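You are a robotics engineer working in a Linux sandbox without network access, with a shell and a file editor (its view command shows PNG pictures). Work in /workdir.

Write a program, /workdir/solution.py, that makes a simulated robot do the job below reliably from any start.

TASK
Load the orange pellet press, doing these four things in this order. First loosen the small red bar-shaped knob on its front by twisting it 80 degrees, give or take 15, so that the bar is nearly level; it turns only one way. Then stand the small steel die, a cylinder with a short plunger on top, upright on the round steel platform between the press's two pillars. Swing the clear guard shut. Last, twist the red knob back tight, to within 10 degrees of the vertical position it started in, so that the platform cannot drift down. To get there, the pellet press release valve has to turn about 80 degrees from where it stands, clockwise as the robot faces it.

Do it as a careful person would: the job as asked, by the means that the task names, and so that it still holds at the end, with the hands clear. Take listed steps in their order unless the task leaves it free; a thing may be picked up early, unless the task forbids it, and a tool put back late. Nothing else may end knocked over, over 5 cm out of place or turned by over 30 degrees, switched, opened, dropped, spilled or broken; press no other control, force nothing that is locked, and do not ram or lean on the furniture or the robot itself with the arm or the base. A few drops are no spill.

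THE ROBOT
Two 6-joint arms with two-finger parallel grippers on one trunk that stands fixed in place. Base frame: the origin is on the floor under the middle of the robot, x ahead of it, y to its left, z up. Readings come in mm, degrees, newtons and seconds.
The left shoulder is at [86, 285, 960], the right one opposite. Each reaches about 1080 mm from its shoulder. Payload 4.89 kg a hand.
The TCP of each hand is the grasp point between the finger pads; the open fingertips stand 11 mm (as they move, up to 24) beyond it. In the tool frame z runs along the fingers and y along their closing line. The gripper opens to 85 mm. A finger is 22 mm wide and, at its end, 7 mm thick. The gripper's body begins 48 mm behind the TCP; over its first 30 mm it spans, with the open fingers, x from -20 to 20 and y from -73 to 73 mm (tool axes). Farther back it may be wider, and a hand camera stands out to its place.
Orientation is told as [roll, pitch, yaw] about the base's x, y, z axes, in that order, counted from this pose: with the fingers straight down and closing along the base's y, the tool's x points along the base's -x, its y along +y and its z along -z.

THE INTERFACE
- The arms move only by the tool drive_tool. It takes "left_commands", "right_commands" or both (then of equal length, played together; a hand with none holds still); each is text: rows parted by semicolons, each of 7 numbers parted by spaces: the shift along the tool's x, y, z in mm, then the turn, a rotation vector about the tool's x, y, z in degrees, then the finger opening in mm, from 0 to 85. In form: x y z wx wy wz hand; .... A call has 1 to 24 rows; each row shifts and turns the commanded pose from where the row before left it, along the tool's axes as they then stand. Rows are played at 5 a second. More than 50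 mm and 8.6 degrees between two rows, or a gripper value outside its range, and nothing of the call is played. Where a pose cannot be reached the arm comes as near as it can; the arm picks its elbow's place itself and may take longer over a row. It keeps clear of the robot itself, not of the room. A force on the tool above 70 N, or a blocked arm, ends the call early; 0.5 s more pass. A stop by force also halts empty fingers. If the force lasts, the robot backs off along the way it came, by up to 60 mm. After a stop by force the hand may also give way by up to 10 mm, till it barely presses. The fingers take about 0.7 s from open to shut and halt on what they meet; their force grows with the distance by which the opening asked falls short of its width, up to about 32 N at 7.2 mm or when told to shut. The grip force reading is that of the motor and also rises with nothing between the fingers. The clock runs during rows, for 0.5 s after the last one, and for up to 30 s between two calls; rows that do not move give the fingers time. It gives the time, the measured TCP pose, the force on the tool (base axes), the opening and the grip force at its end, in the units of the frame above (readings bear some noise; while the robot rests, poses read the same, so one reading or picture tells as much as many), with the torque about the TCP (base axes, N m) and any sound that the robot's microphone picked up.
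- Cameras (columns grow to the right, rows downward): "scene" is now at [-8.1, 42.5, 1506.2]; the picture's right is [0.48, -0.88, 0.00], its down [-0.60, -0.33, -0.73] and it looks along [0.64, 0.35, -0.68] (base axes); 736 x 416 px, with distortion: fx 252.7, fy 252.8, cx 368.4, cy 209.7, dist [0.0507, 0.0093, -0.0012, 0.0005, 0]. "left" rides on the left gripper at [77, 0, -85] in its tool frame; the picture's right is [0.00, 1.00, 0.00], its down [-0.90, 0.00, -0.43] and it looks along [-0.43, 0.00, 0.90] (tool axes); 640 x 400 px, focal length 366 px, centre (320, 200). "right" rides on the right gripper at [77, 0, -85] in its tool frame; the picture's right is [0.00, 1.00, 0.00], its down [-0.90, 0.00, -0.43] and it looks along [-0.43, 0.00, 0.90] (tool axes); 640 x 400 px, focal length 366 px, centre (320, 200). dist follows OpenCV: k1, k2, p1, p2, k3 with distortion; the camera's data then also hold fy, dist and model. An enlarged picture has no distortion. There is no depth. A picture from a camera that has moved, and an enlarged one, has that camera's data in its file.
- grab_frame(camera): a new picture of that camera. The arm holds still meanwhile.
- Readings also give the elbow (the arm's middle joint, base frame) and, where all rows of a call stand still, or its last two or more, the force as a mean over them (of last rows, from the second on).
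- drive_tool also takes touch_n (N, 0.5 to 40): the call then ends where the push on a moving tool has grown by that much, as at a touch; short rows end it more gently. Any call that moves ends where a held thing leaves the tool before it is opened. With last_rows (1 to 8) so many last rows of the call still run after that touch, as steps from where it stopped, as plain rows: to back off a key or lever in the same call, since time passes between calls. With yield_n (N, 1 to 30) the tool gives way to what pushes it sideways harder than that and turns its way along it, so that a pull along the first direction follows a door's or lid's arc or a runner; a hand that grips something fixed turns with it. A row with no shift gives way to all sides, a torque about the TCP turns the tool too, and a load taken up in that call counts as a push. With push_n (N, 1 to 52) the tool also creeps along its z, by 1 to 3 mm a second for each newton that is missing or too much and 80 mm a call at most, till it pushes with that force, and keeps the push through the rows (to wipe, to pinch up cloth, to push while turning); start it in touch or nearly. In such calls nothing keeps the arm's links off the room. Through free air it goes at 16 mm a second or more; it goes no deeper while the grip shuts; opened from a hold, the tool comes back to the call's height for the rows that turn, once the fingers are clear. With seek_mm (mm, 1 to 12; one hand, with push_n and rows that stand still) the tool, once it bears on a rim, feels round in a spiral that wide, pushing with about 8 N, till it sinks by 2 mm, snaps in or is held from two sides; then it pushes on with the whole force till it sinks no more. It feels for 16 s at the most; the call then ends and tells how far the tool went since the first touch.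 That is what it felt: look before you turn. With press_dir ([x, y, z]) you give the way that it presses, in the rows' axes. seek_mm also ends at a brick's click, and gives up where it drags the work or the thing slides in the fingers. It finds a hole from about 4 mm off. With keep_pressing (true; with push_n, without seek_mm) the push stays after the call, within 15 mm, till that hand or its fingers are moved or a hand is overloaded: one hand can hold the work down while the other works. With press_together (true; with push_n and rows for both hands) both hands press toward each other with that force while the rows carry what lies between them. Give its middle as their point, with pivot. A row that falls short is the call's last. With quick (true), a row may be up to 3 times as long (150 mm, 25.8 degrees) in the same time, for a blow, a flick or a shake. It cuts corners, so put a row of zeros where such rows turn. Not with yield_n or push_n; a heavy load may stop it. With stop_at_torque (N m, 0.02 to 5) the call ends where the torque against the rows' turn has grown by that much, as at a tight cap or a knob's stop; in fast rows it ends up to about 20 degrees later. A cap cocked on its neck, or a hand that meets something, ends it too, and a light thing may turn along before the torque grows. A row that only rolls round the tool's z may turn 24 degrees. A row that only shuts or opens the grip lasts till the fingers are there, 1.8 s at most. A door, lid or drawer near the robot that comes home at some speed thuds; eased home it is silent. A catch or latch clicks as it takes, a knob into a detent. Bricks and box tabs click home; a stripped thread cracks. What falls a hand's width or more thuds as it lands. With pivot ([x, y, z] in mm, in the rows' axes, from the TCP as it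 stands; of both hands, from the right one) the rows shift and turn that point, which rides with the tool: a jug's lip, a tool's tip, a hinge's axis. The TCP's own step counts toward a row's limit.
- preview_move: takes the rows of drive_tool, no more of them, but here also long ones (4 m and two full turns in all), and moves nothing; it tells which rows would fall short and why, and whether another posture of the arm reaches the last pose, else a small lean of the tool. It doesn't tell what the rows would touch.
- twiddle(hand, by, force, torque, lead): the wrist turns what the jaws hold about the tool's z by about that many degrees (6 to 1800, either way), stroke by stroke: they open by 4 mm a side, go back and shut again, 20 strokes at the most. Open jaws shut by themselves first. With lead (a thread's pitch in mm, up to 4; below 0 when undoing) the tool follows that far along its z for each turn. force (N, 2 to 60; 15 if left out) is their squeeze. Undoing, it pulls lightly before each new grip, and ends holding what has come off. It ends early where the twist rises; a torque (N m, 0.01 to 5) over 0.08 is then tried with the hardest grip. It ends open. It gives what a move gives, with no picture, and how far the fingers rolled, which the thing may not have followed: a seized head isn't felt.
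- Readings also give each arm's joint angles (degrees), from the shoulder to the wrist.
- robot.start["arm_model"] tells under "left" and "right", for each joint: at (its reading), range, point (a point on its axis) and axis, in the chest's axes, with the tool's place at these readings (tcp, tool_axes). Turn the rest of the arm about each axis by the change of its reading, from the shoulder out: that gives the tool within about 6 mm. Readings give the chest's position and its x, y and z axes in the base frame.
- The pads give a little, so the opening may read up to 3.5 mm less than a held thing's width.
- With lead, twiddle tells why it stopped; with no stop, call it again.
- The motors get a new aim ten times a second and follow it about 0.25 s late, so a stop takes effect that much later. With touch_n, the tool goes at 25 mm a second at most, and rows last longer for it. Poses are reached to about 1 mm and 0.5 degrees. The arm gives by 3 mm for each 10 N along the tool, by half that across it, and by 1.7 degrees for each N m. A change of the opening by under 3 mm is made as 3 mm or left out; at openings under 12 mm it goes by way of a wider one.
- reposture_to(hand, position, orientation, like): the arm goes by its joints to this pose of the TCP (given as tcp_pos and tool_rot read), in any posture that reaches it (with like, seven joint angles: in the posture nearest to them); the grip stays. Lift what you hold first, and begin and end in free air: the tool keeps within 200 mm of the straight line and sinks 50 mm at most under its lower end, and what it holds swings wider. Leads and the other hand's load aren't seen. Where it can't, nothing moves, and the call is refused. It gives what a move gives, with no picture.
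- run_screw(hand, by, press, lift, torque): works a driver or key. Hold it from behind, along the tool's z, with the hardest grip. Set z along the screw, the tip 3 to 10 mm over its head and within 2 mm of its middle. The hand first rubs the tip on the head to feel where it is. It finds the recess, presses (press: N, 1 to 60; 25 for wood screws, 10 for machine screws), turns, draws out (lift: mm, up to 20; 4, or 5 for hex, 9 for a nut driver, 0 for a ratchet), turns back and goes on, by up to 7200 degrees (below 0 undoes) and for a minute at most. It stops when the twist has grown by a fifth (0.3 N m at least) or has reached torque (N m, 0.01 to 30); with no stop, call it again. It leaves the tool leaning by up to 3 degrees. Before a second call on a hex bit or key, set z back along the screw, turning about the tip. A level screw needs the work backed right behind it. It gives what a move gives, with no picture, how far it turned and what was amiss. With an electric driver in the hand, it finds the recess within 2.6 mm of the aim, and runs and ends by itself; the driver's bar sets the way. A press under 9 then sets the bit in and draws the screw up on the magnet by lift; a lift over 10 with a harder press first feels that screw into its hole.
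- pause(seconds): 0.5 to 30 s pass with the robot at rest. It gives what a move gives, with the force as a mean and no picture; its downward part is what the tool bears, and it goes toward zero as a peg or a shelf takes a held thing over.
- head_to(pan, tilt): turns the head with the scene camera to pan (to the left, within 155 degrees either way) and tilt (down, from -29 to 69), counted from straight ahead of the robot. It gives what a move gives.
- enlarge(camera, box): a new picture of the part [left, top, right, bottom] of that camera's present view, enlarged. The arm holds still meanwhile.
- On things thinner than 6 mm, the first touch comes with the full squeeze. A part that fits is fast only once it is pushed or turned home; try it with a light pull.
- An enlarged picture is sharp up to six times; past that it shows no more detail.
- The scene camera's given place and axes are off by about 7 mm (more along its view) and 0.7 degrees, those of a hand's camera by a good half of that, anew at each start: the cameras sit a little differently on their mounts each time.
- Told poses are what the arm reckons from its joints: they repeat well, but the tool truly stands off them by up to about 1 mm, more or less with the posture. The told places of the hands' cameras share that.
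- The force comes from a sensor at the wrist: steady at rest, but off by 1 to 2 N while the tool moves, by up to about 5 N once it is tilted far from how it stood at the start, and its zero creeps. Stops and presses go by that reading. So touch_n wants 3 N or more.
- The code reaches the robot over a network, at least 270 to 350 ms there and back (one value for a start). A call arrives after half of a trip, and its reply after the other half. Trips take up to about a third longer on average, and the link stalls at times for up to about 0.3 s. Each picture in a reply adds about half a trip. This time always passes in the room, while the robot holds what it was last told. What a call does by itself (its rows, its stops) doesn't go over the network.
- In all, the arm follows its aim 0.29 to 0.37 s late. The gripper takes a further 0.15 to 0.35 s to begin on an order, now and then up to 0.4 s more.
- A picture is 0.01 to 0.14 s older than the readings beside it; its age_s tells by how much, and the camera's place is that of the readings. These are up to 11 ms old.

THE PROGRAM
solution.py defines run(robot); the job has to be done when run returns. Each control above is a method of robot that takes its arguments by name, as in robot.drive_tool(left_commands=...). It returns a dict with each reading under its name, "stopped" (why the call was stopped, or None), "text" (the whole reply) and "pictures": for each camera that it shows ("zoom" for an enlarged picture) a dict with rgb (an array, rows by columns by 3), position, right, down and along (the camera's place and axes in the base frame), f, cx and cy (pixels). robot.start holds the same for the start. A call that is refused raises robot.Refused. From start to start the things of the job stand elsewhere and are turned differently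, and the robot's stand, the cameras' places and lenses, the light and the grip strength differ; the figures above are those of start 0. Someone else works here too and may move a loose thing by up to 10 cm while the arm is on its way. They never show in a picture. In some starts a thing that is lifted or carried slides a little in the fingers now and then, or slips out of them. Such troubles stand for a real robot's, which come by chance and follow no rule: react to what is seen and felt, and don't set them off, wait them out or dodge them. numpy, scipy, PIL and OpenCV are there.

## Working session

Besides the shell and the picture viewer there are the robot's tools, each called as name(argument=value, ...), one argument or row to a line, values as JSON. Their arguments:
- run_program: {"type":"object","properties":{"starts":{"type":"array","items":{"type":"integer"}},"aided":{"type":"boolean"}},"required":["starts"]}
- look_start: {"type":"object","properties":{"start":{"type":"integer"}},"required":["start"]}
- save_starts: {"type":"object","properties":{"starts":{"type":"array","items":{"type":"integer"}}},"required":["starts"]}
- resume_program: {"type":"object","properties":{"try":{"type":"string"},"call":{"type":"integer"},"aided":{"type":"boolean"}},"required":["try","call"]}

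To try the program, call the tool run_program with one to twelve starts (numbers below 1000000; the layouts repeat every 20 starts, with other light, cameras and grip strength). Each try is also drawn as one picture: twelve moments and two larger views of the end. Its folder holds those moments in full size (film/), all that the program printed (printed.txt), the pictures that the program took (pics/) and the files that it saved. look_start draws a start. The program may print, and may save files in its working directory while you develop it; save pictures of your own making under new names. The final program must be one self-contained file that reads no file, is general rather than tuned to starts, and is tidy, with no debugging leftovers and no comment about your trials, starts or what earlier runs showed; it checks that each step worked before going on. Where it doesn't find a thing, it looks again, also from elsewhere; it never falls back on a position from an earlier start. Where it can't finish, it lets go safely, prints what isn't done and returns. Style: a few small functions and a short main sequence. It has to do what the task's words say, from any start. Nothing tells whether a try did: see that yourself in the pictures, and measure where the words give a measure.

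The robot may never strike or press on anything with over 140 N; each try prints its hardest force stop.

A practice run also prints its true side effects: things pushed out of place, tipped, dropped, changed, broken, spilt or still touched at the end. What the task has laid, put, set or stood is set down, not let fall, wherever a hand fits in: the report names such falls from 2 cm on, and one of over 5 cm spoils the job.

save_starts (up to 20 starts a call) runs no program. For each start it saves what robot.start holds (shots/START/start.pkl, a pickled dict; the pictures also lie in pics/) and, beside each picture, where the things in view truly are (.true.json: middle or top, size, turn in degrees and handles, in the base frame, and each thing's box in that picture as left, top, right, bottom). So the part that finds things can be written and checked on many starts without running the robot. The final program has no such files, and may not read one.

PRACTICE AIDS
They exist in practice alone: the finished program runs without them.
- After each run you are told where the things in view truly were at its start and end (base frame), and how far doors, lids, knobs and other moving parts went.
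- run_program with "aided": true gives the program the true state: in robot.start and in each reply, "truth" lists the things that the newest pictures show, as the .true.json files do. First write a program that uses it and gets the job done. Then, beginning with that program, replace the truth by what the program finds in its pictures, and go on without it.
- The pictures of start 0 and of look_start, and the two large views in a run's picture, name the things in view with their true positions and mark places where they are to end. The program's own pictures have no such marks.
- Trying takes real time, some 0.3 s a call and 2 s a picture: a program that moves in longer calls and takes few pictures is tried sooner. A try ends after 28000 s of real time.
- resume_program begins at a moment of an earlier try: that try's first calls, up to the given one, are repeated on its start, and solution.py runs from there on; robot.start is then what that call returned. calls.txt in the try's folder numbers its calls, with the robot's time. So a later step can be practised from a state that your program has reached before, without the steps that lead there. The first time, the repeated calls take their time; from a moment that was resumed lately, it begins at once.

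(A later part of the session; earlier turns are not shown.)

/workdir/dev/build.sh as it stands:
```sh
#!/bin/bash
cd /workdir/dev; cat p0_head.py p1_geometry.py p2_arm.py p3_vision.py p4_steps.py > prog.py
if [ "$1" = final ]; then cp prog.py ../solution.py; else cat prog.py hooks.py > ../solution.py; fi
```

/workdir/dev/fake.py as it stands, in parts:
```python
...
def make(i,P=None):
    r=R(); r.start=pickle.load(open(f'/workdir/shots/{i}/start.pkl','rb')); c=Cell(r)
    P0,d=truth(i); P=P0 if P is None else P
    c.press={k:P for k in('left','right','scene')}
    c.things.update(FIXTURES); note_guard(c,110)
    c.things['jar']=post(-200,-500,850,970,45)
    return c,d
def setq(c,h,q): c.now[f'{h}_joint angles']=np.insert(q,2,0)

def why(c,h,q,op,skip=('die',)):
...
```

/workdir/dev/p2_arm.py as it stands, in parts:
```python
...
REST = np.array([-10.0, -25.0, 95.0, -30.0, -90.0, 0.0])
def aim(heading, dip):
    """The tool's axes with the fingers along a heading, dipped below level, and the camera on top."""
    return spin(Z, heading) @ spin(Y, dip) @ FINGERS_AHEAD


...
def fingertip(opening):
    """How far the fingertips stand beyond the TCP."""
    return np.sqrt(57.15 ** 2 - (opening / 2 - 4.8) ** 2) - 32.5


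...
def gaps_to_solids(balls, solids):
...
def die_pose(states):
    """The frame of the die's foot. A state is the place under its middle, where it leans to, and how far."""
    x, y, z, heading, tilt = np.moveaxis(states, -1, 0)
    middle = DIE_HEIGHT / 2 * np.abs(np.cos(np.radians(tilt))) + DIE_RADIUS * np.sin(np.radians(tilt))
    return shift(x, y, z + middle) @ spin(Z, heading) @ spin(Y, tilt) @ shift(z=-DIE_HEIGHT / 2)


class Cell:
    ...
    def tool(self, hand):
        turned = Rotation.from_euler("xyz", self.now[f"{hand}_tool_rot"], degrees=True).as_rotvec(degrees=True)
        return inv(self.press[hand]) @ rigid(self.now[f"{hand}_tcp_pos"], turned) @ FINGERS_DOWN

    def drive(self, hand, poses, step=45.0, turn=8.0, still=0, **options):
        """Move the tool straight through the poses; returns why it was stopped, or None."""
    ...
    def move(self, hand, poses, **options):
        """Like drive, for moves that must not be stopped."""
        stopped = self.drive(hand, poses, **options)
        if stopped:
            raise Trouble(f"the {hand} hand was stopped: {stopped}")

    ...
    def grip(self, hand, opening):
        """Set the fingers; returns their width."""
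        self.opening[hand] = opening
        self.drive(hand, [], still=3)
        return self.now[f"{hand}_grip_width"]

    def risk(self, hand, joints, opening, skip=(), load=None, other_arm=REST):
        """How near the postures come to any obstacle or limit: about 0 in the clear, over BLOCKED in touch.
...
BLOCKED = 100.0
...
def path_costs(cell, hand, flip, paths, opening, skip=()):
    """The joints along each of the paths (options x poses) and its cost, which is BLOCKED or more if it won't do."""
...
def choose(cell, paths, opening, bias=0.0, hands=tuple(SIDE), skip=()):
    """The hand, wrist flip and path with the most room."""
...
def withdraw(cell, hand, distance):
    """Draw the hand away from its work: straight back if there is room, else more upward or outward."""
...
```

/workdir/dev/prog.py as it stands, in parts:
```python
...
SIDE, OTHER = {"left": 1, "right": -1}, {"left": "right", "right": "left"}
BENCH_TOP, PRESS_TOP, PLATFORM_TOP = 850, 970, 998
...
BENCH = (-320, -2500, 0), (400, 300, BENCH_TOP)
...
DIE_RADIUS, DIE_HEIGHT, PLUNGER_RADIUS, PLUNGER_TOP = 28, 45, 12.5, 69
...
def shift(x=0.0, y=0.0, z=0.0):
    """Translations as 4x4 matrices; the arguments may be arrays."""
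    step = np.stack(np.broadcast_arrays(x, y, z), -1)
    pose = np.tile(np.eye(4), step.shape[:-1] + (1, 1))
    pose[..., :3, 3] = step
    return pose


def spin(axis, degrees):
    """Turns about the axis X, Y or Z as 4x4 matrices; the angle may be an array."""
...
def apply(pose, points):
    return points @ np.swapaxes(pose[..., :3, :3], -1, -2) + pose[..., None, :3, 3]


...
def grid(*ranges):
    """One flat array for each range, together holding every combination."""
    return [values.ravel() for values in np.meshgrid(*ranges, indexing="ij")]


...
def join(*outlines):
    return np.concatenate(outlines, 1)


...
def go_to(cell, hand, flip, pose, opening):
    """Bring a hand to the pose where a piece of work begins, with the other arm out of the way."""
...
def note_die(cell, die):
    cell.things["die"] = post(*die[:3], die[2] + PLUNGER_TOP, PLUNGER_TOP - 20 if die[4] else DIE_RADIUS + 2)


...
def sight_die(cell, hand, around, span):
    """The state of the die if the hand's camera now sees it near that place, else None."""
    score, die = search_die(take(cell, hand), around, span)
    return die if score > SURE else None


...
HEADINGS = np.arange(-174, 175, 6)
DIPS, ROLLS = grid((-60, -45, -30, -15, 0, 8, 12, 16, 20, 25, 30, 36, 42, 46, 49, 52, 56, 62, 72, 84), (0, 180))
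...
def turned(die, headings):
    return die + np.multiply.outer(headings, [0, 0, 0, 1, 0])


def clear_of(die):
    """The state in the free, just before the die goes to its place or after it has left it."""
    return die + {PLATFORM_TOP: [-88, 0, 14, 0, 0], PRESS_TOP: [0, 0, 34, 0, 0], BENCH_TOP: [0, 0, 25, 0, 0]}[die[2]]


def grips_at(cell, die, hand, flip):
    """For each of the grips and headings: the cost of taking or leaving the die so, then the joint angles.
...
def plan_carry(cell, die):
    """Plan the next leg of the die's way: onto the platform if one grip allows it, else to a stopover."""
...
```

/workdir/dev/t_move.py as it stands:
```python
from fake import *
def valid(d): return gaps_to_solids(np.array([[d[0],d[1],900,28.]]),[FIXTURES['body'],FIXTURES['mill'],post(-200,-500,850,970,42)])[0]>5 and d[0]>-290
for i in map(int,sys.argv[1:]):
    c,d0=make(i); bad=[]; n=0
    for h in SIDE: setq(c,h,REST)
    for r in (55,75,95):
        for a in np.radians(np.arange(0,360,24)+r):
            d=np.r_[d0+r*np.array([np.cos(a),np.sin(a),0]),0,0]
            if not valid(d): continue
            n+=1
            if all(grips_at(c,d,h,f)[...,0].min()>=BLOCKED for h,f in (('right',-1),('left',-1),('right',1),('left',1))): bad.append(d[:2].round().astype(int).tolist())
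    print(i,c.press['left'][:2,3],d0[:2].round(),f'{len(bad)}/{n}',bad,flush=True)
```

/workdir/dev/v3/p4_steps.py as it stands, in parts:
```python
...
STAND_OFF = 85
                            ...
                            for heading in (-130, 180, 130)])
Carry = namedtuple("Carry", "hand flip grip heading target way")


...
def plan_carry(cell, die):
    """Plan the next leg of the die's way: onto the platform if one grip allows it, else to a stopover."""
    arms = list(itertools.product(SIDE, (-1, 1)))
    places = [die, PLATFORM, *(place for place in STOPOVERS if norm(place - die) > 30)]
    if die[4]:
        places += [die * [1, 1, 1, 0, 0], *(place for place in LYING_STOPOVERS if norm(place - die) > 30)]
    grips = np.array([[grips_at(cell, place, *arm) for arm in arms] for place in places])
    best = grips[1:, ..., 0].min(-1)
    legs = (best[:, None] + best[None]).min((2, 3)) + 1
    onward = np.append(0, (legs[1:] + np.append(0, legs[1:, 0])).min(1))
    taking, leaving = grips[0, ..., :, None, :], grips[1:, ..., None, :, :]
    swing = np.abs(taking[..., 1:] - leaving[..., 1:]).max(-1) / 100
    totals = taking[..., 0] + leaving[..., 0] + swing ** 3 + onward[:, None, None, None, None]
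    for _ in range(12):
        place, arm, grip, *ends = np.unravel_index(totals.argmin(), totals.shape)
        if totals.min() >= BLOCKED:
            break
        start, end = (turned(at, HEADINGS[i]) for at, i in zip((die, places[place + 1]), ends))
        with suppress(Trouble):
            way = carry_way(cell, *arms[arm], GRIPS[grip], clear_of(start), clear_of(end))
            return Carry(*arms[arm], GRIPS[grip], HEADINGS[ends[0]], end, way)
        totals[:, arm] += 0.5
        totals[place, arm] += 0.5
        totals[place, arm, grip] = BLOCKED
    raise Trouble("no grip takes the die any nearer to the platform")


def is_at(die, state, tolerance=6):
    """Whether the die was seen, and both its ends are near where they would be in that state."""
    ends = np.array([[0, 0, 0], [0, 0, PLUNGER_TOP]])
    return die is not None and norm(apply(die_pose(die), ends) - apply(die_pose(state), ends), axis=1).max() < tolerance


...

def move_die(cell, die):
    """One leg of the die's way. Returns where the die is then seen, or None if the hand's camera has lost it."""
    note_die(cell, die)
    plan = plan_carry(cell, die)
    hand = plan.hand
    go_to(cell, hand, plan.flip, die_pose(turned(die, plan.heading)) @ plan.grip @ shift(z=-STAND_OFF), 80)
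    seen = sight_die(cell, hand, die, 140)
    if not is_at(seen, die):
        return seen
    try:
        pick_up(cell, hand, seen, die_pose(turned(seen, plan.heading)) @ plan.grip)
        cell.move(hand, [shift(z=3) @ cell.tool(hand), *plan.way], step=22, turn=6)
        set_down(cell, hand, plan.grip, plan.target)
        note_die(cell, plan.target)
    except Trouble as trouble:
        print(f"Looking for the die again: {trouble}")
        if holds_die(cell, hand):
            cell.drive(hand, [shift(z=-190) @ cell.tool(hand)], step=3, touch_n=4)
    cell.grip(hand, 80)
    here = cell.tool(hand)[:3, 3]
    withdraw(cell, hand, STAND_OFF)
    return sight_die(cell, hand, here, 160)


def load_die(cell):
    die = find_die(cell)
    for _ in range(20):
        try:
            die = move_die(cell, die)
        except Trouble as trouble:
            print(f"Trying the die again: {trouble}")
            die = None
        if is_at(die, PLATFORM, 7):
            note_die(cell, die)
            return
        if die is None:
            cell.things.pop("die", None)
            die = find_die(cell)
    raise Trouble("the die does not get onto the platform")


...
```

```bash
cd /workdir/dev && export OMP_NUM_THREADS=1 && diff v3/p2_arm.py p2_arm.py; (timeout 560 python dry.py 0:1 0 1 2 3 4 5 6 7 8 9 > /tmp/dA.txt 2>&1 &  timeout 560 python dry.py 0:1 10 11 12 13 14 15 16 17 18 19 > /tmp/dB.txt 2>&1; wait); cut -c1-230 /tmp/dA.txt /tmp/dB.txt
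```

```text
61,62c61,62
<         [(0, 0, 0, 68), (0, 70 * inward, 0, 68), (0, 0, 60, 55), (0, -20 * inward, 392, 47), (0, 70 * inward, 392, 45)]
<         + [(0, 7 * inward, z, 42) for z in np.linspace(80, 392, 13)],
---
>         [(0, 0, 0, 68), (0, 70 * inward, 0, 68), (0, 0, 60, 55), (0, 7 * inward, 392, 66), (0, 70 * inward, 392, 45)]
>         + [(0, 7 * inward, z, 55) for z in np.linspace(90, 360, 10)],
233c233
<             gaps_to_balls(lower[:, 7:], fore) - 10], -1)
---
>             gaps_to_balls(lower[:, 7:], fore)], -1)
OK  0/0 The press is loaded. die [ -0.8  -1.5 998.    0.    0. ] worst (1.4, 'touch_down', '') hops 68 slips 1 25s
OK  1/1 The press is loaded. die [  0.4   0.4 998.    0.    0. ] worst (101.5, 'move_die', 'lever/lo8:1 body/lo16:47 beam/lo8:59') hops 77 slips 2 46s
OK  2/2 The press is loaded. die [  0.3  -0.7 998.    0.    0. ] worst (1.4, 'touch_down', '') hops 73 slips 0 39s
OK  3/3 The press is loaded. die [ -1.   4. 998.   0.   0.] worst (1.4, 'touch_down', '') hops 59 slips 0 23s
OK  4/4 The press is loaded. die [ -1.9   0.3 998.    0.    0. ] worst (1.3, 'touch_down', '') hops 73 slips 2 30s
BAD 5/5 Trying the die again: no grip takes the die any nearer to the platform / The press is loaded. die [  0.9   2.  998.    0.    0. ] worst (3.6, 'pick_up', '') hops 74 slips 2 40s
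OK  6/6 The press is loaded. die [  0.3   0.7 998.    0.    0. ] worst (1.5, 'touch_down', '') hops 89 slips 2 50s
OK  7/7 The press is loaded. die [ -0.6  -0.7 998.    0.    0. ] worst (1.4, 'touch_down', '') hops 60 slips 0 16s
OK  8/8 The press is loaded. die [  1.1   1.7 998.    0.    0. ] worst (1.5, 'touch_down', '') hops 48 slips 0 22s
OK  9/9 The press is loaded. die [ -0.5  -1.  998.    0.    0. ] worst (2.0, 'withdraw', '') hops 56 slips 0 10s
done 10
OK  10/10 The press is loaded. die [  0.6  -0.5 998.    0.    0. ] worst (1.4, 'touch_down', '') hops 69 slips 1 27s
BAD 11/11 Trying the die again: no grip takes the die any nearer to the platform / Stopped: the die does not get onto the platform. Not done: stand the d die [ -99.4 -109.   970.   -11.9  125. ] worst (1.4, 'twist_valve', '') hops
OK  12/12 The press is loaded. die [ -0.1   1.2 998.    0.    0. ] worst (1.4, 'travel', '') hops 62 slips 1 48s
OK  13/13 The press is loaded. die [ -0.6   0.7 998.    0.    0. ] worst (1.4, 'twist_valve', '') hops 70 slips 2 31s
OK  14/14 The press is loaded. die [  1.2  -1.1 998.    0.    0. ] worst (1.4, 'touch_down', '') hops 53 slips 1 31s
OK  15/15 The press is loaded. die [ -1.7   1.2 998.    0.    0. ] worst (1.3, 'touch_down', '') hops 57 slips 0 17s
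```

```bash
cd /workdir/dev && export OMP_NUM_THREADS=1 && cat /tmp/dB.txt | tail -3 | cut -c1-300; (SLIP=0 timeout 400 python dry.py 0:1 16 17 18 19 5 > /tmp/dA.txt 2>&1 &  timeout 400 python t_move.py 5 0 17 1 > /tmp/dB.txt 2>&1; wait); cut -c1-330 /tmp/dA.txt /tmp/dB.txt
```

```text
OK  13/13 The press is loaded. die [ -0.6   0.7 998.    0.    0. ] worst (1.4, 'twist_valve', '') hops 70 slips 2 31s
OK  14/14 The press is loaded. die [  1.2  -1.1 998.    0.    0. ] worst (1.4, 'touch_down', '') hops 53 slips 1 31s
OK  15/15 The press is loaded. die [ -1.7   1.2 998.    0.    0. ] worst (1.3, 'touch_down', '') hops 57 slips 0 17s
OK  16/16 The press is loaded. die [ -1.7  -0.8 998.    0.    0. ] worst (1.3, 'touch_down', '') hops 55 slips 0 16s
OK  17/17 The press is loaded. die [ -0.3  -0.1 998.    0.    0. ] worst (1.4, 'touch_down', '') hops 60 slips 0 15s
OK  18/18 The press is loaded. die [  1.9   3.4 998.    0.    0. ] worst (1.5, 'touch_down', '') hops 71 slips 0 20s
OK  19/19 The press is loaded. die [  0.8   0.5 998.    0.    0. ] worst (1.4, 'touch_down', '') hops 55 slips 0 23s
BAD 5/5 Trying the die again: no grip takes the die any nearer to the platform / The press is loaded. die [  0.9   2.  998.    0.    0. ] worst (3.6, 'pick_up', '') hops 65 slips 0 19s
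done 5
5 [950. 200.] [ 101. -272.] 15/32 [[124, -322], [143, -308], [154, -288], [156, -265], [148, -244], [128, -342], [154, -325], [171, -299], [176, -268], [168, -238], [163, -344], [187, -312], [196, -274], [188, -235], [166, -203]]
0 [900. 250.] [  66. -276.] 4/32 [[141, -272], [133, -242], [161, -278], [153, -239]]
17 [900. 250.] [  67. -280.] 4/34 [[142, -276], [134, -246], [162, -282], [154, -243]]
1 [389. 813.] [ -73. -472.] 0/27 []
```

```bash
cd /workdir/dev && export OMP_NUM_THREADS=1 && ./build.sh final && cat > t13.py <<'EOF'
from fake import *
for i in (5,):
    c,d0=make(i)
    for h in SIDE: setq(c,h,REST)
    for dx,dy in ((0,0),(5,5),(5,-5),(-5,5),(-5,-5),(10,0),(-30,0),(0,-50)):
        d=np.r_[d0+[dx,dy,0],0,0]; note_die(c,d)
        for h,f in (('right',-1),('right',1),('left',-1),('left',1)):
            t=grips_at(c,d,h,f); ok=t[...,0]<BLOCKED
            if ok.any():
                g,k=np.unravel_index(t[...,0].argmin(),ok.shape)
                print((dx,dy),h,f,'n',ok.sum(),'best',t[g,k,0].round(1),'dip',DIPS[g],ROLLS[g],'head',HEADINGS[k],t[g,k,1:].round(),why(c,h,t[g,k,1:].astype(float),80),sorted(set(DIPS[ok.any(1)].tolist())))
        try: p=plan_carry(c,d); print('   plan',p.hand,p.flip,p.heading,p.target)
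        except Trouble as e: print('   ',e)
EOF
timeout 300 python t13.py
```

```text
(0, 0) right 1 n 8 best 4.1 dip 52 0 head 30 [  9.  78.  11. 126.  77. 163.] body/lo22:20 jar/fo10:25 mill/fo3:41 [52]
   plan right 1 30 [-220 -260  850   96    0]
    no grip takes the die any nearer to the platform
(5, -5) right 1 n 5 best 5.0 dip 52 0 head 24 [ 10.  79.   9. 126.  81. 169.] body/lo22:20 jar/fo10:20 mill/fo3:44 [52]
   plan right 1 24 [-220 -260  850   90    0]
(-5, 5) right 1 n 8 best 3.6 dip 52 0 head 36 [  8.  78.  12. 124.  73. 158.] body/lo22:21 jar/fo10:27 mill/fo3:39 [52]
   plan right 1 36 [-220 -260  850   96    0]
(-5, -5) right 1 n 13 best 2.8 dip 52 0 head 36 [  8.  76.  15. 126.  73. 157.] jar/fo13:30 body/lo22:31 mill/fo3:36 [52]
   plan right 1 36 [-220 -260  850   96    0]
    no grip takes the die any nearer to the platform
(-30, 0) right -1 n 3 best 3.9 dip 16 0 head 24 [  9.  75.  14. -17. -75.  -4.] body/lo22:20 bench/lo9:28 jar/lo2:40 [16]
(-30, 0) right 1 n 39 best 1.0 dip 56 0 head 48 [  7.  74.  16. 117.  69. 144.] body/lo14:35 jar/fo12:50 mill/fo3:55 [46, 49, 52, 56, 62]
   plan right 1 60 [-88  10 970  42   0]
(0, -50) right 1 n 32 best 1.3 dip 56 0 head 24 [  7.  74.  17. 124.  81. 166.] jar/fo13:43 mill/fo3:46 bench/lo15:55 [52, 56]
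   plan right 1 0 [ -88 -100  970   -6    0]
```

```bash
cd /workdir/dev && export OMP_NUM_THREADS=1 && cat > t14.py <<'EOF'
from fake import *
c,d0=make(5); h='right'
for hh in SIDE: setq(c,hh,REST)
for dx,dy in ((0,0),(10,0),(30,0)):
    d=np.r_[d0+[dx,dy,0],0,0]; print('==',dx,dy)
    for f in (-1,1):
        for dip in ([2,4,6,8,10,12] if f<0 else [8,16,24,30,36,40,44,46,48,50,52,54]):
            best=None
            hs=np.arange(-30,80,2)
            G=shift(z=31+6*np.sin(np.radians(2*dip)))@aim(0,dip)@shift(z=-2-dip/7)
            held,free=(die_pose(turned(s,hs))@G for s in (d,clear_of(d)))
            paths=np.concatenate([held[:,None]@shift(z=[-85,-40,0]),free[:,None]],1)
            q,cost=path_costs(c,h,f,paths,80,['die']); ok=np.isfinite(q).all((1,2))&(q[...,2].min(1)>4)
            if not ok.any(): print(f,dip,'unreachable'); continue
            k=np.where(ok,cost,1e9).argmin(); r=c.risk(h,q[k],80,['die']); j=r.argmax()
            print(f,dip,'heads',hs[ok][[0,-1]],'best',hs[k],cost[k].round(1),j,q[k,j].round(),why(c,h,q[k,j],80))
EOF
timeout 300 python t14.py
```

```text
== 0 0
-1 2 heads [ 2 36] best 4 141.6 2 [  14.   81.   14.    3. -100.    0.] bench/lo9:-22 jar/fo12:-19 body/lo22:4
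-1 4 heads [ 4 34] best 6 136.0 2 [ 14.  81.  13.  -0. -98.   1.] bench/lo9:-18 jar/fo12:-17 body/lo22:5
-1 6 heads [ 8 30] best 22 129.6 2 [  9.  79.  17.  -1. -77.  -1.] bench/lo9:-15 jar/fo13:-12 mill/fo3:7
-1 8 heads [14 24] best 20 125.0 2 [ 10.  80.  12.  -6. -80.  -1.] bench/lo9:-11 jar/fo13:-7 body/lo22:17
-1 10 unreachable
-1 12 unreachable
1 8 heads [-2 42] best -2 1000.5 0 [  18.   76.   50.  208.  110. -177.] bench/lo0:-89 body/lo28:-6 jar/fo3:6
1 16 heads [-8 52] best 48 172.5 2 [  3.  89.  17. 174.  47. 164.] bench/lo0:-58 mill/fo3:-58 jar/fo11:-18
1 24 heads [-14  58] best -2 136.7 2 [  16.   81.   28.  174.  106. -173.] bench/lo0:-21 jar/fo12:-20 body/lo28:-3
1 30 heads [-14  60] best -6 123.4 2 [  17.   81.   25.  163.  109. -168.] jar/fo12:-11 body/lo28:-7 bench/fo3:10
1 36 heads [-14  58] best -8 121.8 1 [  18.   71.   36.  159.  110. -164.] body/lo28:-14 jar/fo13:9 bench/lo15:50
1 40 heads [-12  56] best -8 120.4 1 [  17.   71.   34.  152.  109. -163.] body/lo28:-13 jar/fo13:16 bench/lo15:53
1 44 heads [-10  52] best -6 118.8 2 [  16.   80.   16.  140.  105. -165.] jar/fo12:-8 body/lo28:-6 bench/lo15:28
1 46 heads [-6 50] best -6 116.9 2 [  16.   81.   12.  135.  105. -164.] body/lo28:-6 jar/fo11:-6 bench/lo15:28
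1 48 heads [-4 46] best 40 112.9 2 [  7.  78.  18. 133.  69. 154.] jar/fo13:-5 mill/fo3:-5 bench/lo15:29
1 50 heads [ 0 42] best 38 106.7 2 [  7.  79.  15. 129.  71. 156.] jar/fo13:-0 mill/fo3:5 body/lo22:28
1 52 heads [ 6 36] best 30 4.1 2 [  9.  78.  14. 129.  77. 163.] jar/fo13:4 body/lo22:20 mill/fo3:20
1 54 unreachable
== 10 0
-1 2 heads [ 8 30] best 8 152.2 0 [ 14.  62.  53.  23. -96.   0.] jar/fo3:-37 bench/lo9:-19 body/lo22:18
-1 4 heads [14 24] best 14 142.5 0 [ 11.  61.  54.  21. -87.  -0.] jar/fo3:-31 bench/lo9:-12 body/lo22:32
-1 6 unreachable
-1 8 unreachable
-1 10 unreachable
-1 12 unreachable
1 8 heads [ 4 36] best 4 1000.5 0 [  15.   75.   52.  209.  101. -178.] bench/lo0:-89 jar/fo3:-26 body/lo22:9
1 16 heads [-4 46] best 42 174.6 2 [  4.  89.  17. 176.  54. 168.] bench/lo0:-60 mill/fo3:-56 jar/fo11:-32
1 24 heads [-8 52] best -2 137.2 2 [  16.   84.   22.  171.  106. -173.] jar/fo11:-21 bench/lo0:-21 body/lo28:-3
1 30 heads [-10  54] best -8 124.2 1 [  18.   75.   34.  166.  112. -166.] body/lo28:-15 jar/fo12:4 bench/fo3:30
1 36 heads [-10  52] best -8 124.7 2 [  16.   85.   12.  148.  110. -165.] jar/fo11:-13 body/lo28:-9 bench/lo15:26
1 40 heads [-6 50] best -6 130.2 2 [  16.   84.   11.  143.  106. -166.] jar/fo11:-18 body/lo28:-7 bench/lo15:27
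1 44 heads [-2 44] best 36 131.2 2 [  7.  78.  19. 140.  70. 159.] jar/fo13:-22 mill/fo3:-20 bench/lo15:28
1 46 heads [ 2 42] best 38 124.3 2 [  7.  80.  14. 134.  69. 157.] jar/fo13:-15 mill/fo3:-14 bench/lo15:28
1 48 heads [ 6 36] best 28 119.7 2 [  9.  79.  16. 135.  77. 166.] jar/fo13:-11 mill/fo3:7 body/lo22:19
1 50 heads [14 28] best 26 115.0 2 [  9.  81.  10. 130.  79. 167.] jar/fo13:-7 mill/fo3:17 body/lo22:17
1 52 unreachable
1 54 unreachable
== 30 0
-1 2 unreachable
-1 4 unreachable
-1 6 unreachable
-1 8 unreachable
-1 10 unreachable
-1 12 unreachable
1 8 unreachable
1 16 heads [ 8 32] best 32 178.4 2 [  6.  94.   7. 173.  65. 172.] bench/lo0:-61 jar/fo11:-60 mill/fo3:-53
1 24 heads [ 2 40] best 34 169.8 2 [  6.  87.  16. 166.  65. 168.] jar/fo11:-58 mill/fo3:-54 bench/lo0:-20
1 30 heads [ 2 40] best 36 167.3 2 [  6.  85.  15. 156.  64. 164.] jar/fo11:-57 mill/fo3:-56 bench/fo3:11
1 36 heads [ 4 38] best 26 166.7 2 [  8.  82.  17. 152.  76. 169.] jar/fo12:-57 mill/fo3:-21 body/lo22:20
1 40 heads [10 32] best 26 155.0 2 [  9.  84.  11. 144.  77. 169.] jar/fo13:-45 mill/fo3:-16 body/lo22:19
1 44 unreachable
1 46 unreachable
1 48 unreachable
1 50 unreachable
1 52 unreachable
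1 54 unreachable
```

```bash
cd /workdir/dev && export OMP_NUM_THREADS=1 && cat > t15.py <<'EOF'
from fake import *
c,d0=make(5); h='right'
for hh in SIDE: setq(c,hh,REST)
dips,hs=grid(np.arange(0,72,4),np.arange(-30,80,6))
def best(d,kind):
    if kind=='body': G=shift(z=31+6*np.sin(np.radians(2*dips)))@aim(0,dips)@shift(z=-2-dips/7); op=80
    else: G=shift(z=60)@aim(0,dips)@shift(z=7-fingertip(25)); op=45
    held,free=(die_pose(turned(s,hs))@G for s in (d,clear_of(d)))
    paths=np.concatenate([held[:,None]@shift(z=[-85,-40,0]),free[:,None]],1); out=(999,)
    for f in (-1,1):
        q,cost=path_costs(c,h,f,paths,op,['die']); k=cost.argmin()
        out=min(out,(cost[k],f,dips[k],hs[k]))
    return out
for kind in ('body','plunger'):
    print(kind)
    for dy in (25,0,-25,-50,-75):
        print(f'{dy:4d}',' | '.join((lambda o:f'{o[0]:4.1f} {o[1]:+d} {o[2]:2d} {o[3]:3d}' if o[0]<100 else '      --      ')(best(np.r_[d0+[dx,dy,0],0,0],kind)) for dx in range(-10,71,10)))
EOF
timeout 300 python t15.py
```

```text
body
  25       --       |       --       |       --       |       --       |       --       |       --       |       --       |       --       |       --      
   0  2.1 +1 56  30 |  4.1 +1 52  30 |       --       |       --       |       --       |       --       |       --       |       --       |       --      
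 -25  1.2 +1 56  30 |  1.9 +1 56  24 |  4.1 +1 52  24 |       --       |       --       |       --       |       --       |       --       |       --      
 -50  0.9 +1 60  24 |  1.3 +1 56  24 |  2.6 +1 52  36 |  5.1 +1 52  24 |       --       |       --       |       --       |       --       |       --      
 -75  0.8 +1 60  30 |  0.9 +1 56  36 |  1.3 +1 56  30 |  2.4 +1 52  36 |       --       |       --       |       --       |       --       |       --      
plunger
  25  1.5 +1 48  48 |  2.2 +1 48  36 |  4.6 +1 48  24 |       --       |       --       |       --       |       --       |       --       |       --      
   0  0.7 +1 52  36 |  0.9 +1 52  30 |  1.4 +1 48  30 |  4.3 +1 44  30 |       --       |       --       |       --       |       --       |       --      
 -25  0.5 +1 52  36 |  0.6 +1 52  30 |  0.8 +1 52  24 |  1.4 +1 48  24 |       --       |       --       |       --       |       --       |       --      
 -50  0.5 +1 56  30 |  0.5 +1 52  36 |  0.6 +1 52  24 |  0.9 +1 52  18 |  1.7 +1 48  24 |       --       |       --       |       --       |       --      
 -75  0.4 +1 56  30 |  0.5 +1 52  42 |  0.5 +1 52  30 |  0.7 +1 52  24 |  1.0 +1 48  36 |  1.8 +1 48  24 |       --       |       --       |       --      
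```

```bash
cd /workdir/dev && export OMP_NUM_THREADS=1 && python - <<'EOF'
s=open('p4_steps.py').read()
s=s.replace('''Carry = namedtuple("Carry", "hand flip grip heading target way")
''','''ARMS = list(itertools.product(SIDE, (-1, 1)))
Carry = namedtuple("Carry", "hand flip grip heading target way")
''')
s=s.replace('''    arms = list(itertools.product(SIDE, (-1, 1)))
''','')
s=s.replace("for arm in arms] for place","for arm in ARMS] for place").replace("*arms[arm]","*ARMS[arm]")
s=s.replace('''def is_at(die, state''','''def plan_slide(cell, die):
    """For a die that stands too far off for a sure grip round its body: a path that draws it nearer by its plunger."""
    if die[4] or die[2] != BENCH_TOP:
        return None
    places = die[:3] + 60 * spin(Z, HEADINGS)[:, :3, 0]
    solids = [solid for name, solid in cell.things.items() if name not in ("bench", "die")]
    room = np.minimum(gaps_to_solids(np.insert(places, 3, 0, 1), solids), places[:, 0] - BENCH[0][0]).clip(max=100)
    place = places[np.argmax(room - norm(apply(cell.press["scene"], places)[:, :2], axis=1) / 2)]
    held = shift(*die[:3]) @ shift(z=60) @ aim(*grid(HEADINGS, range(20, 73, 4))) @ shift(z=7 - fingertip(25))
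    paths = np.concatenate([held[:, None] @ shift(z=[-STAND_OFF, -40, 0]),
                            shift(*np.outer(place - die[:3], [0.1, 0.5, 1]), ) @ shift(z=1) @ held[:, None]], 1)
    with suppress(Trouble):
        plan = choose(cell, paths, 45, skip=["die"])
        if all(grips_at(cell, die, *arm)[..., 0].min() > plan.cost + 1 for arm in ARMS):
            return plan
    return None


def is_at(die, state''').replace("[0.1, 0.5, 1]), )","[0.1, 0.5, 1]))")
s=s.replace('''def move_die(cell, die):
    """One leg of the die's way. Returns where the die is then seen, or None if the hand's camera has lost it."""
    note_die(cell, die)
    plan = plan_carry(cell, die)
    hand = plan.hand
''','''def slide_die(cell, die, plan):
    """Draw the die along the bench. Returns where it is then seen, or None if the hand's camera has lost it."""
    hand = plan.hand
    go_to(cell, hand, plan.flip, plan.path[0], 45)
    seen = sight_die(cell, hand, die, 140)
    if not is_at(seen, die):
        return seen
    path = shift(*seen[:3] - die[:3]) @ plan.path
    if not cell.drive(hand, path[1:3], step=5, touch_n=6) and abs(cell.grip(hand, 0) - 2 * PLUNGER_RADIUS) < 5:
        cell.drive(hand, path[3:], step=5, touch_n=20)
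    return let_go(cell, hand, 45)


def carry_die(cell, die, plan):
    """Carry the die one leg of its way. Returns where it is then seen, or None if the hand's camera has lost it."""
    hand = plan.hand
''')
s=s.replace('''    cell.grip(hand, 80)
    here = cell.tool(hand)[:3, 3]
    withdraw(cell, hand, STAND_OFF)
    return sight_die(cell, hand, here, 160)
''','''    return let_go(cell, hand, 80)
''')
s=s.replace('''def slide_die(''','''def let_go(cell, hand, opening):
    """Open the fingers, draw back and look for the die."""
    cell.grip(hand, opening)
    here = cell.tool(hand)[:3, 3]
    withdraw(cell, hand, STAND_OFF)
    return sight_die(cell, hand, here, 160)


def slide_die(''')
s=s.replace('''        try:
            die = move_die(cell, die)
''','''        note_die(cell, die)
        try:
            slide = plan_slide(cell, die)
            die = slide_die(cell, die, slide) if slide else carry_die(cell, die, plan_carry(cell, die))
''')
open('p4_steps.py','w').write(s)
EOF
./build.sh; cat > t16.py <<'EOF'
from fake import *
for i in range(20):
    c,d0=make(i)
    for h in SIDE: setq(c,h,REST)
    d=np.r_[d0,0,0]; note_die(c,d); t=time.time(); p=plan_slide(c,d); t=time.time()-t
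    print(i,d0[:2].round(),round(float(min(grips_at(c,d,*a)[...,0].min() for a in ARMS)),1),p and (round(p.cost,1),p.hand,p.flip,(p.path[-1]-p.path[2])[:3,3]),f'{t:.1f}s')
EOF
timeout 400 python t16.py; sed -n '/^def load_die/,/^# ---/p' p4_steps.py
```

```text
0 [  66. -276.] 0.6 None 0.5s
1 [ -73. -472.] 1.2 None 1.6s
2 [ -96. -478.] 0.8 None 1.3s
3 [ -62. -436.] 0.6 None 0.4s
4 [  39. -452.] 0.7 None 0.2s
5 [ 101. -272.] 4.1 (np.float64(0.9), 'right', 1, array([-52., -30.,   1.])) 0.1s
6 [ -52. -341.] 0.5 None 0.3s
7 [  20. -261.] 0.5 None 0.7s
8 [-109. -375.] 0.5 None 0.4s
9 [-112. -336.] 0.5 None 0.4s
10 [  63. -433.] 0.6 None 0.3s
11 [  25. -341.] 0.5 None 0.4s
12 [ -70. -406.] 0.4 None 1.0s
13 [  56. -277.] 0.5 None 0.4s
14 [-124. -385.] 0.5 None 0.5s
15 [ -61. -437.] 0.6 None 0.6s
16 [ -38. -267.] 0.5 None 0.6s
17 [  67. -280.] 0.6 None 0.3s
18 [  30. -445.] 0.6 None 0.2s
19 [-105. -327.] 0.4 None 0.7s
def load_die(cell):
    die = find_die(cell)
    for _ in range(20):
        note_die(cell, die)
        try:
            slide = plan_slide(cell, die)
            die = slide_die(cell, die, slide) if slide else carry_die(cell, die, plan_carry(cell, die))
        except Trouble as trouble:
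            print(f"Trying the die again: {trouble}")
            die = None
        if is_at(die, PLATFORM, 7):
            note_die(cell, die)
            return
        if die is None:
            cell.things.pop("die", None)
            die = find_die(cell)
    raise Trouble("the die does not get onto the platform")


# ---------------------------------------------------------------- the guard
```

```bash
cd /workdir/dev && export OMP_NUM_THREADS=1 && python - <<'EOF'
s=open('p4_steps.py').read()
old=s[s.index("    if not cell.drive(hand, path[1:3], step=5, touch_n=6) and"):s.index("    return let_go(cell, hand, 45)")]
s=s.replace(old,'''    with suppress(Trouble):
        cell.move(hand, path[1:3], step=5, touch_n=6)
        if abs(cell.grip(hand, 0) - 2 * PLUNGER_RADIUS) < 5:
            cell.move(hand, path[3:], step=5, touch_n=20)
''')
open('p4_steps.py','w').write(s)
EOF
./build.sh; python -c "import prog"
```

```text
(no output)
```

run_program(
  starts=[325,345,365,385],
)

```text
start 325: the program ran to its end; ended at 322 s after 158 calls; force stops 0; side effects: none; picture: runs/028_start325/film.png
truly, at the start (base frame, mm): pellet press release valve middle [799.0, 140.0, 910.0], turned to 0.0 degrees (shut 0.0, open 90.0); filled pellet die middle [1051.0, -72.0, 872.0], turned 35.0 degrees; pellet press ram top [950.0, 200.0, 998.0], turned -90.0 degrees; pellet press guard middle [770.0, 353.0, 1040.0], turned to 110.0 degrees (shut 0.0, open 110.0); pellet press gauge needle middle [792.0, 264.0, 909.0], turned to -0.0 degrees (shut 0.0, open 245.0); pellet press pump lever middle [864.0, 30.0, 1178.0], turned to -0.0 degrees (shut 0.0, open 32.0)
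truly, at the end (base frame, mm): pellet press release valve middle [799.0, 140.0, 910.0], turned to 1.2 degrees (shut 0.0, open 90.0); filled pellet die middle [948.0, 198.0, 1020.0], turned -23.0 degrees; pellet press ram top [950.0, 200.0, 998.0], turned -90.0 degrees; pellet press guard middle [878.0, 198.0, 1040.0], turned to 0.0 degrees (shut 0.0, open 110.0)
truly, parts that move: pellet press release valve turns from 0 (shut) to 90 (open) degrees: 0 at the start, 0 to 79.4 on the way, 1.2 at the end; pellet press guard turns from 0 (shut) to 110 (open) degrees: 110 at the start, 0 to 110 on the way, 0 at the end; pellet press gauge needle turns from 0 (shut) to 245 (open) degrees: -0 at the start, -0 to -0 on the way, -0 at the end; pellet press pump lever turns from 0 (shut) to 32 (open) degrees: -0 at the start, -0 to -0 on the way, -0 at the end; pellet press ram slides from 0 (shut) to 16 (open) mm: -0 at the start, -0 to -0 on the way, -0 at the end; powder bench first top drawer slides from 0 (shut) to 370 (open) mm: 0 at the start, 0 to 0 on the way, 0 at the end; die plunger slides from 0 (shut) to 4 (open) mm: 0 at the start, 0 to 0.8 on the way, 0.8 at the end; powder bench first upper drawer slides from 0 (shut) to 370 (open) mm: 0 at the start, 0 to 0 on the way, 0 at the end
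Looking for the die again: the right hand was stopped: stopped in row 7 (right hand): the held thing left the tool; the commanded pose is now the measured one
The press is loaded.

start 345: the program ran to its end; ended at 302 s after 144 calls; force stops 0; side effects: none; picture: runs/028_start345/film.png
truly, at the start (base frame, mm): pellet press release valve middle [799.0, 140.0, 910.0], turned to 0.0 degrees (shut 0.0, open 90.0); filled pellet die middle [1051.0, -72.0, 872.0], turned 35.0 degrees; pellet press ram top [950.0, 200.0, 998.0], turned -90.0 degrees; pellet press guard middle [770.0, 353.0, 1040.0], turned to 110.0 degrees (shut 0.0, open 110.0)
truly, at the end (base frame, mm): pellet press release valve middle [799.0, 140.0, 910.0], turned to 1.2 degrees (shut 0.0, open 90.0); filled pellet die middle [948.0, 200.0, 1020.0], turned -14.0 degrees; pellet press ram top [950.0, 200.0, 998.0], turned -90.0 degrees; pellet press guard middle [878.0, 198.0, 1040.0], turned to 0.0 degrees (shut 0.0, open 110.0)
truly, parts that move: pellet press release valve turns from 0 (shut) to 90 (open) degrees: 0 at the start, 0 to 79.3 on the way, 1.2 at the end; pellet press guard turns from 0 (shut) to 110 (open) degrees: 110 at the start, 0 to 110 on the way, 0 at the end; pellet press pump lever turns from 0 (shut) to 32 (open) degrees: -0 at the start, -0 to -0 on the way, -0 at the end; pellet press gauge needle turns from 0 (shut) to 245 (open) degrees: -0 at the start, -0 to -0 on the way, -0 at the end; pellet press ram slides from 0 (shut) to 16 (open) mm: -0 at the start, -0 to -0 on the way, -0 at the end; powder bench first top drawer slides from 0 (shut) to 370 (open) mm: 0 at the start, 0 to 0 on the way, 0 at the end; die plunger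 slides from 0 (shut) to 4 (open) mm: 0 at the start, 0 to 0.1 on the way, 0.1 at the end; powder bench first upper drawer slides from 0 (shut) to 370 (open) mm: 0 at the start, 0 to 0 on the way, 0 at the end
The press is loaded.

start 365: the program ran to its end; ended at 396 s after 180 calls; force stops 0; side effects: none; picture: runs/028_start365/film.png
truly, at the start (base frame, mm): pellet press release valve middle [799.0, 140.0, 910.0], turned to 0.0 degrees (shut 0.0, open 90.0); filled pellet die middle [1051.0, -72.0, 872.0], turned 35.0 degrees; pellet press ram top [950.0, 200.0, 998.0], turned -90.0 degrees; pellet press guard middle [770.0, 353.0, 1040.0], turned to 110.0 degrees (shut 0.0, open 110.0); pellet press pump lever middle [864.0, 30.0, 1178.0], turned to -0.0 degrees (shut 0.0, open 32.0)
truly, at the end (base frame, mm): pellet press release valve middle [799.0, 140.0, 910.0], turned to 1.3 degrees (shut 0.0, open 90.0); filled pellet die middle [948.0, 201.0, 1020.0], turned -8.0 degrees; pellet press ram top [950.0, 200.0, 998.0], turned -90.0 degrees; pellet press guard middle [878.0, 198.0, 1040.0], turned to 0.0 degrees (shut 0.0, open 110.0)
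truly, parts that move: pellet press release valve turns from 0 (shut) to 90 (open) degrees: 0 at the start, 0 to 79 on the way, 1.3 at the end; pellet press guard turns from 0 (shut) to 110 (open) degrees: 110 at the start, 0 to 110 on the way, 0 at the end; pellet press pump lever turns from 0 (shut) to 32 (open) degrees: -0 at the start, -0 to -0 on the way, -0 at the end; pellet press gauge needle turns from 0 (shut) to 245 (open) degrees: -0 at the start, -0 to -0 on the way, -0 at the end; pellet press ram slides from 0 (shut) to 16 (open) mm: -0 at the start, -0 to -0 on the way, -0 at the end; powder bench first top drawer slides from 0 (shut) to 370 (open) mm: 0 at the start, 0 to 0 on the way, 0 at the end; die plunger slides from 0 (shut) to 4 (open) mm: 0 at the start, 0 to 1.3 on the way, 1.3 at the end; powder bench first upper drawer slides from 0 (shut) to 370 (open) mm: 0 at the start, 0 to 0 on the way, 0 at the end
Looking for the die again: the right hand was stopped: stopped in row 7 (right hand): the held thing left the tool; the commanded pose is now the measured one
Looking for the die again: the right hand was stopped: stopped in row 15 (right hand): the held thing left the tool; the commanded pose is now the measured one
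Looking for the die again: the right hand was stopped: stopped in row 7 (right hand): the held thing left the tool; the commanded pose is now the measured one
The press is loaded.

start 385: the program ran to its end; ended at 321 s after 166 calls; force stops 0; side effects: none; picture: runs/028_start385/film.png
truly, at the start (base frame, mm): pellet press release valve middle [799.0, 140.0, 910.0], turned to 0.0 degrees (shut 0.0, open 90.0); pellet press ram top [950.0, 200.0, 998.0], turned -90.0 degrees; pellet press guard middle [770.0, 353.0, 1040.0], turned to 110.0 degrees (shut 0.0, open 110.0)
truly, at the end (base frame, mm): pellet press release valve middle [799.0, 140.0, 910.0], turned to -0.0 degrees (shut 0.0, open 90.0); filled pellet die middle [948.0, 199.0, 1020.0], turned -10.0 degrees; pellet press ram top [950.0, 200.0, 998.0], turned -90.0 degrees; pellet press guard middle [878.0, 198.0, 1040.0], turned to 0.0 degrees (shut 0.0, open 110.0)
truly, parts that move: pellet press release valve turns from 0 (shut) to 90 (open) degrees: 0 at the start, 0 to 83.3 on the way, -0 at the end; pellet press guard turns from 0 (shut) to 110 (open) degrees: 110 at the start, 0 to 110 on the way, 0 at the end; pellet press pump lever turns from 0 (shut) to 32 (open) degrees: -0 at the start, -0 to -0 on the way, -0 at the end; pellet press ram slides from 0 (shut) to 16 (open) mm: -0 at the start, -0 to -0 on the way, -0 at the end; pellet press gauge needle turns from 0 (shut) to 245 (open) degrees: -0 at the start, -0 to -0 on the way, -0 at the end; powder bench first top drawer slides from 0 (shut) to 370 (open) mm: 0 at the start, 0 to 0 on the way, 0 at the end; die plunger slides from 0 (shut) to 4 (open) mm: 0 at the start, 0 to 0.2 on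 the way, 0.2 at the end; powder bench first upper drawer slides from 0 (shut) to 370 (open) mm: 0 at the start, 0 to 0 on the way, 0 at the end
The press is loaded.
```

```bash
cd /workdir/runs && grep -c "leant\|hardest" 028_*/log.txt; for s in 325 365; do echo == $s; awk '/choose.*right., 1,/{f=1} f{print; n++} n>42{exit}' 028_start$s/log.txt | grep -v " rep \|route" | cut -c1-220; done
```

```text
028_start325/log.txt:0
028_start345/log.txt:0
028_start365/log.txt:0
028_start385/log.txt:0
== 325
  > choose (0.84, 'right', 1, [0.53, 0.31, -0.79], array([  7.5,  58.5,  40.3, 134.6,  76.4, 162. ])) cpu 0.0
  > choose (0.25, 'right', -1, [0.84, 0.31, -0.45], array([  35.9,   29.5,   44. ,  -44. , -104.4,    7.3])) cpu 0.0
81.6 pic#8 right 
  > choose (0.21, 'right', -1, [0.97, 0.17, -0.15], array([  45.4,   28.9,   72.4,    0.9, -125.1,    6. ])) cpu 0.0
86.4 pic#9 right 
  > choose (0.13, 'right', -1, [0.84, 0.35, -0.41], array([  42.9,   26.9,   57.4,  -31.5, -108.3,  -55.4])) cpu 0.0
91.7 pic#10 right 
  > fit_press (True, 'right', [949.52, 200.69, -0.16], array([-0.5,  0.5, -5.7])) cpu 0.4 score last 0.72 top 0.79
94.8 r x3  [-382.4  -71.2 1187.9] F [ 0.9 -1.9  2.3] T [0.06, 0.32, 0.2] w 45.2 0.0  
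110.3 pic#11 right 
  > search_die (array([ 101.7, -271.6,  850. ,    0. ,    0. ]), 0.81) cpu 0.3
115.9 r x19 {'touch_n': 6} [  92.4 -276.8  924.1] F [ 0.1 -1.7  1.7] T [0.15, 0.14, 0.09] w 45.2 0.0  
118.0 r x3  [  92.5 -277.3  924.6] F [ 2.4 -2.5  1.6] T [0.07, 0.07, 0.0] w 24.8 41.7  
121.8 r x14 {'touch_n': 20} [  40.6 -305.9  924.5] F [2.5 0.3 0.9] T [0.13, 0.01, 0.11] w 24.8 42.0  
124.0 r x3  [  40.4 -306.   924.6] F [ 0.7 -0.5  0.9] T [0.07, 0.14, 0.03] w 45.2 0.0  
125.9 r x5  [  -5.2 -332.6  991.8] F [ 0.1 -1.7  0.8] T [0.2, 0.09, 0.08] w 45.2 0.1  
125.9 pic#12 right 
  > search_die (array([  49.2, -299.4,  850. ,    0. ,    0. ]), 0.75) cpu 0.3
  > choose (0.09, 'right', 1, [0.45, 0.33, -0.83], array([  5.4,  50.7,  51.8, 132.6,  73.5, 154. ])) cpu 0.1
  > plan_carry (array([  49.2, -299.4,  850. ,    0. ,    0. ]), 'right', 1, (49, 0), 72, array([-88,  10, 970,  42,   0]), 39) cpu 6.4
== 365
  > choose (0.96, 'right', 1, [0.53, 0.31, -0.79], array([  7.5,  59.2,  38.9, 133.9,  76.4, 161.9])) cpu 0.0
  > choose (0.25, 'right', -1, [0.84, 0.31, -0.45], array([  35.9,   29.3,   44.2,  -43.9, -104.2,    7.2])) cpu 0.0
80.3 pic#8 right 
  > choose (0.21, 'right', -1, [0.97, 0.17, -0.15], array([  45.4,   28.7,   72.7,    1. , -124.9,    6. ])) cpu 0.0
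85.4 pic#9 right 
  > choose (0.13, 'right', -1, [0.84, 0.35, -0.41], array([  42.9,   26.8,   57.6,  -31.4, -108.2,  -55.5])) cpu 0.0
90.8 pic#10 right 
  > fit_press (True, 'right', [950.19, 200.39, -0.12], array([-0.9,  2.8, -4.6])) cpu 0.4 score last 0.70 top 0.80
93.9 r x3  [-384.3  -71.1 1187.8] F [-1.4 -1.2 -1.6] T [0.16, -0.26, 0.04] w 45.1 0.1  
109.3 pic#11 right 
  > search_die (array([ 101.2, -271.9,  850. ,    0. ,    0. ]), 0.8) cpu 0.3
114.7 r x18 {'touch_n': 6} [  92.1 -278.1  924.7] F [-1.  -0.7 -1.1] T [0.13, -0.18, 0.0] w 45.1 0.1  
117.1 r x3  [  92.2 -278.1  925.1] F [-4.2 -0.9  0. ] T [0.21, -0.16, 0.05] w 25.0 32.0  
121.0 r x14 {'touch_n': 20} [  40.3 -305.7  924.5] F [1.8 1.8 1.3] T [0.1, -0.18, -0.02] w 25.0 31.9  
123.5 r x3  [  40.3 -306.5  923.6] F [-1.2 -0.6 -0.9] T [0.11, -0.19, -0.02] w 45.1 0.1  
125.4 r x5  [  -5.3 -332.5  991.2] F [-0.7 -1.2 -1.6] T [0.2, -0.19, 0.03] w 45.1 0.0  
125.4 pic#12 right 
  > search_die (array([  49.4, -299.4,  850. ,    0. ,    0. ]), 0.76) cpu 0.3
  > choose (0.1, 'right', 1, [0.45, 0.33, -0.83], array([  5.4,  50.8,  51.4, 132.4,  73.5, 154. ])) cpu 0.1
  > plan_carry (array([  49.4, -299.4,  850. ,    0. ,    0. ]), 'right', 1, (49, 0), 72, array([-88,  10, 970,  42,   0]), 44) cpu 7.1
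```

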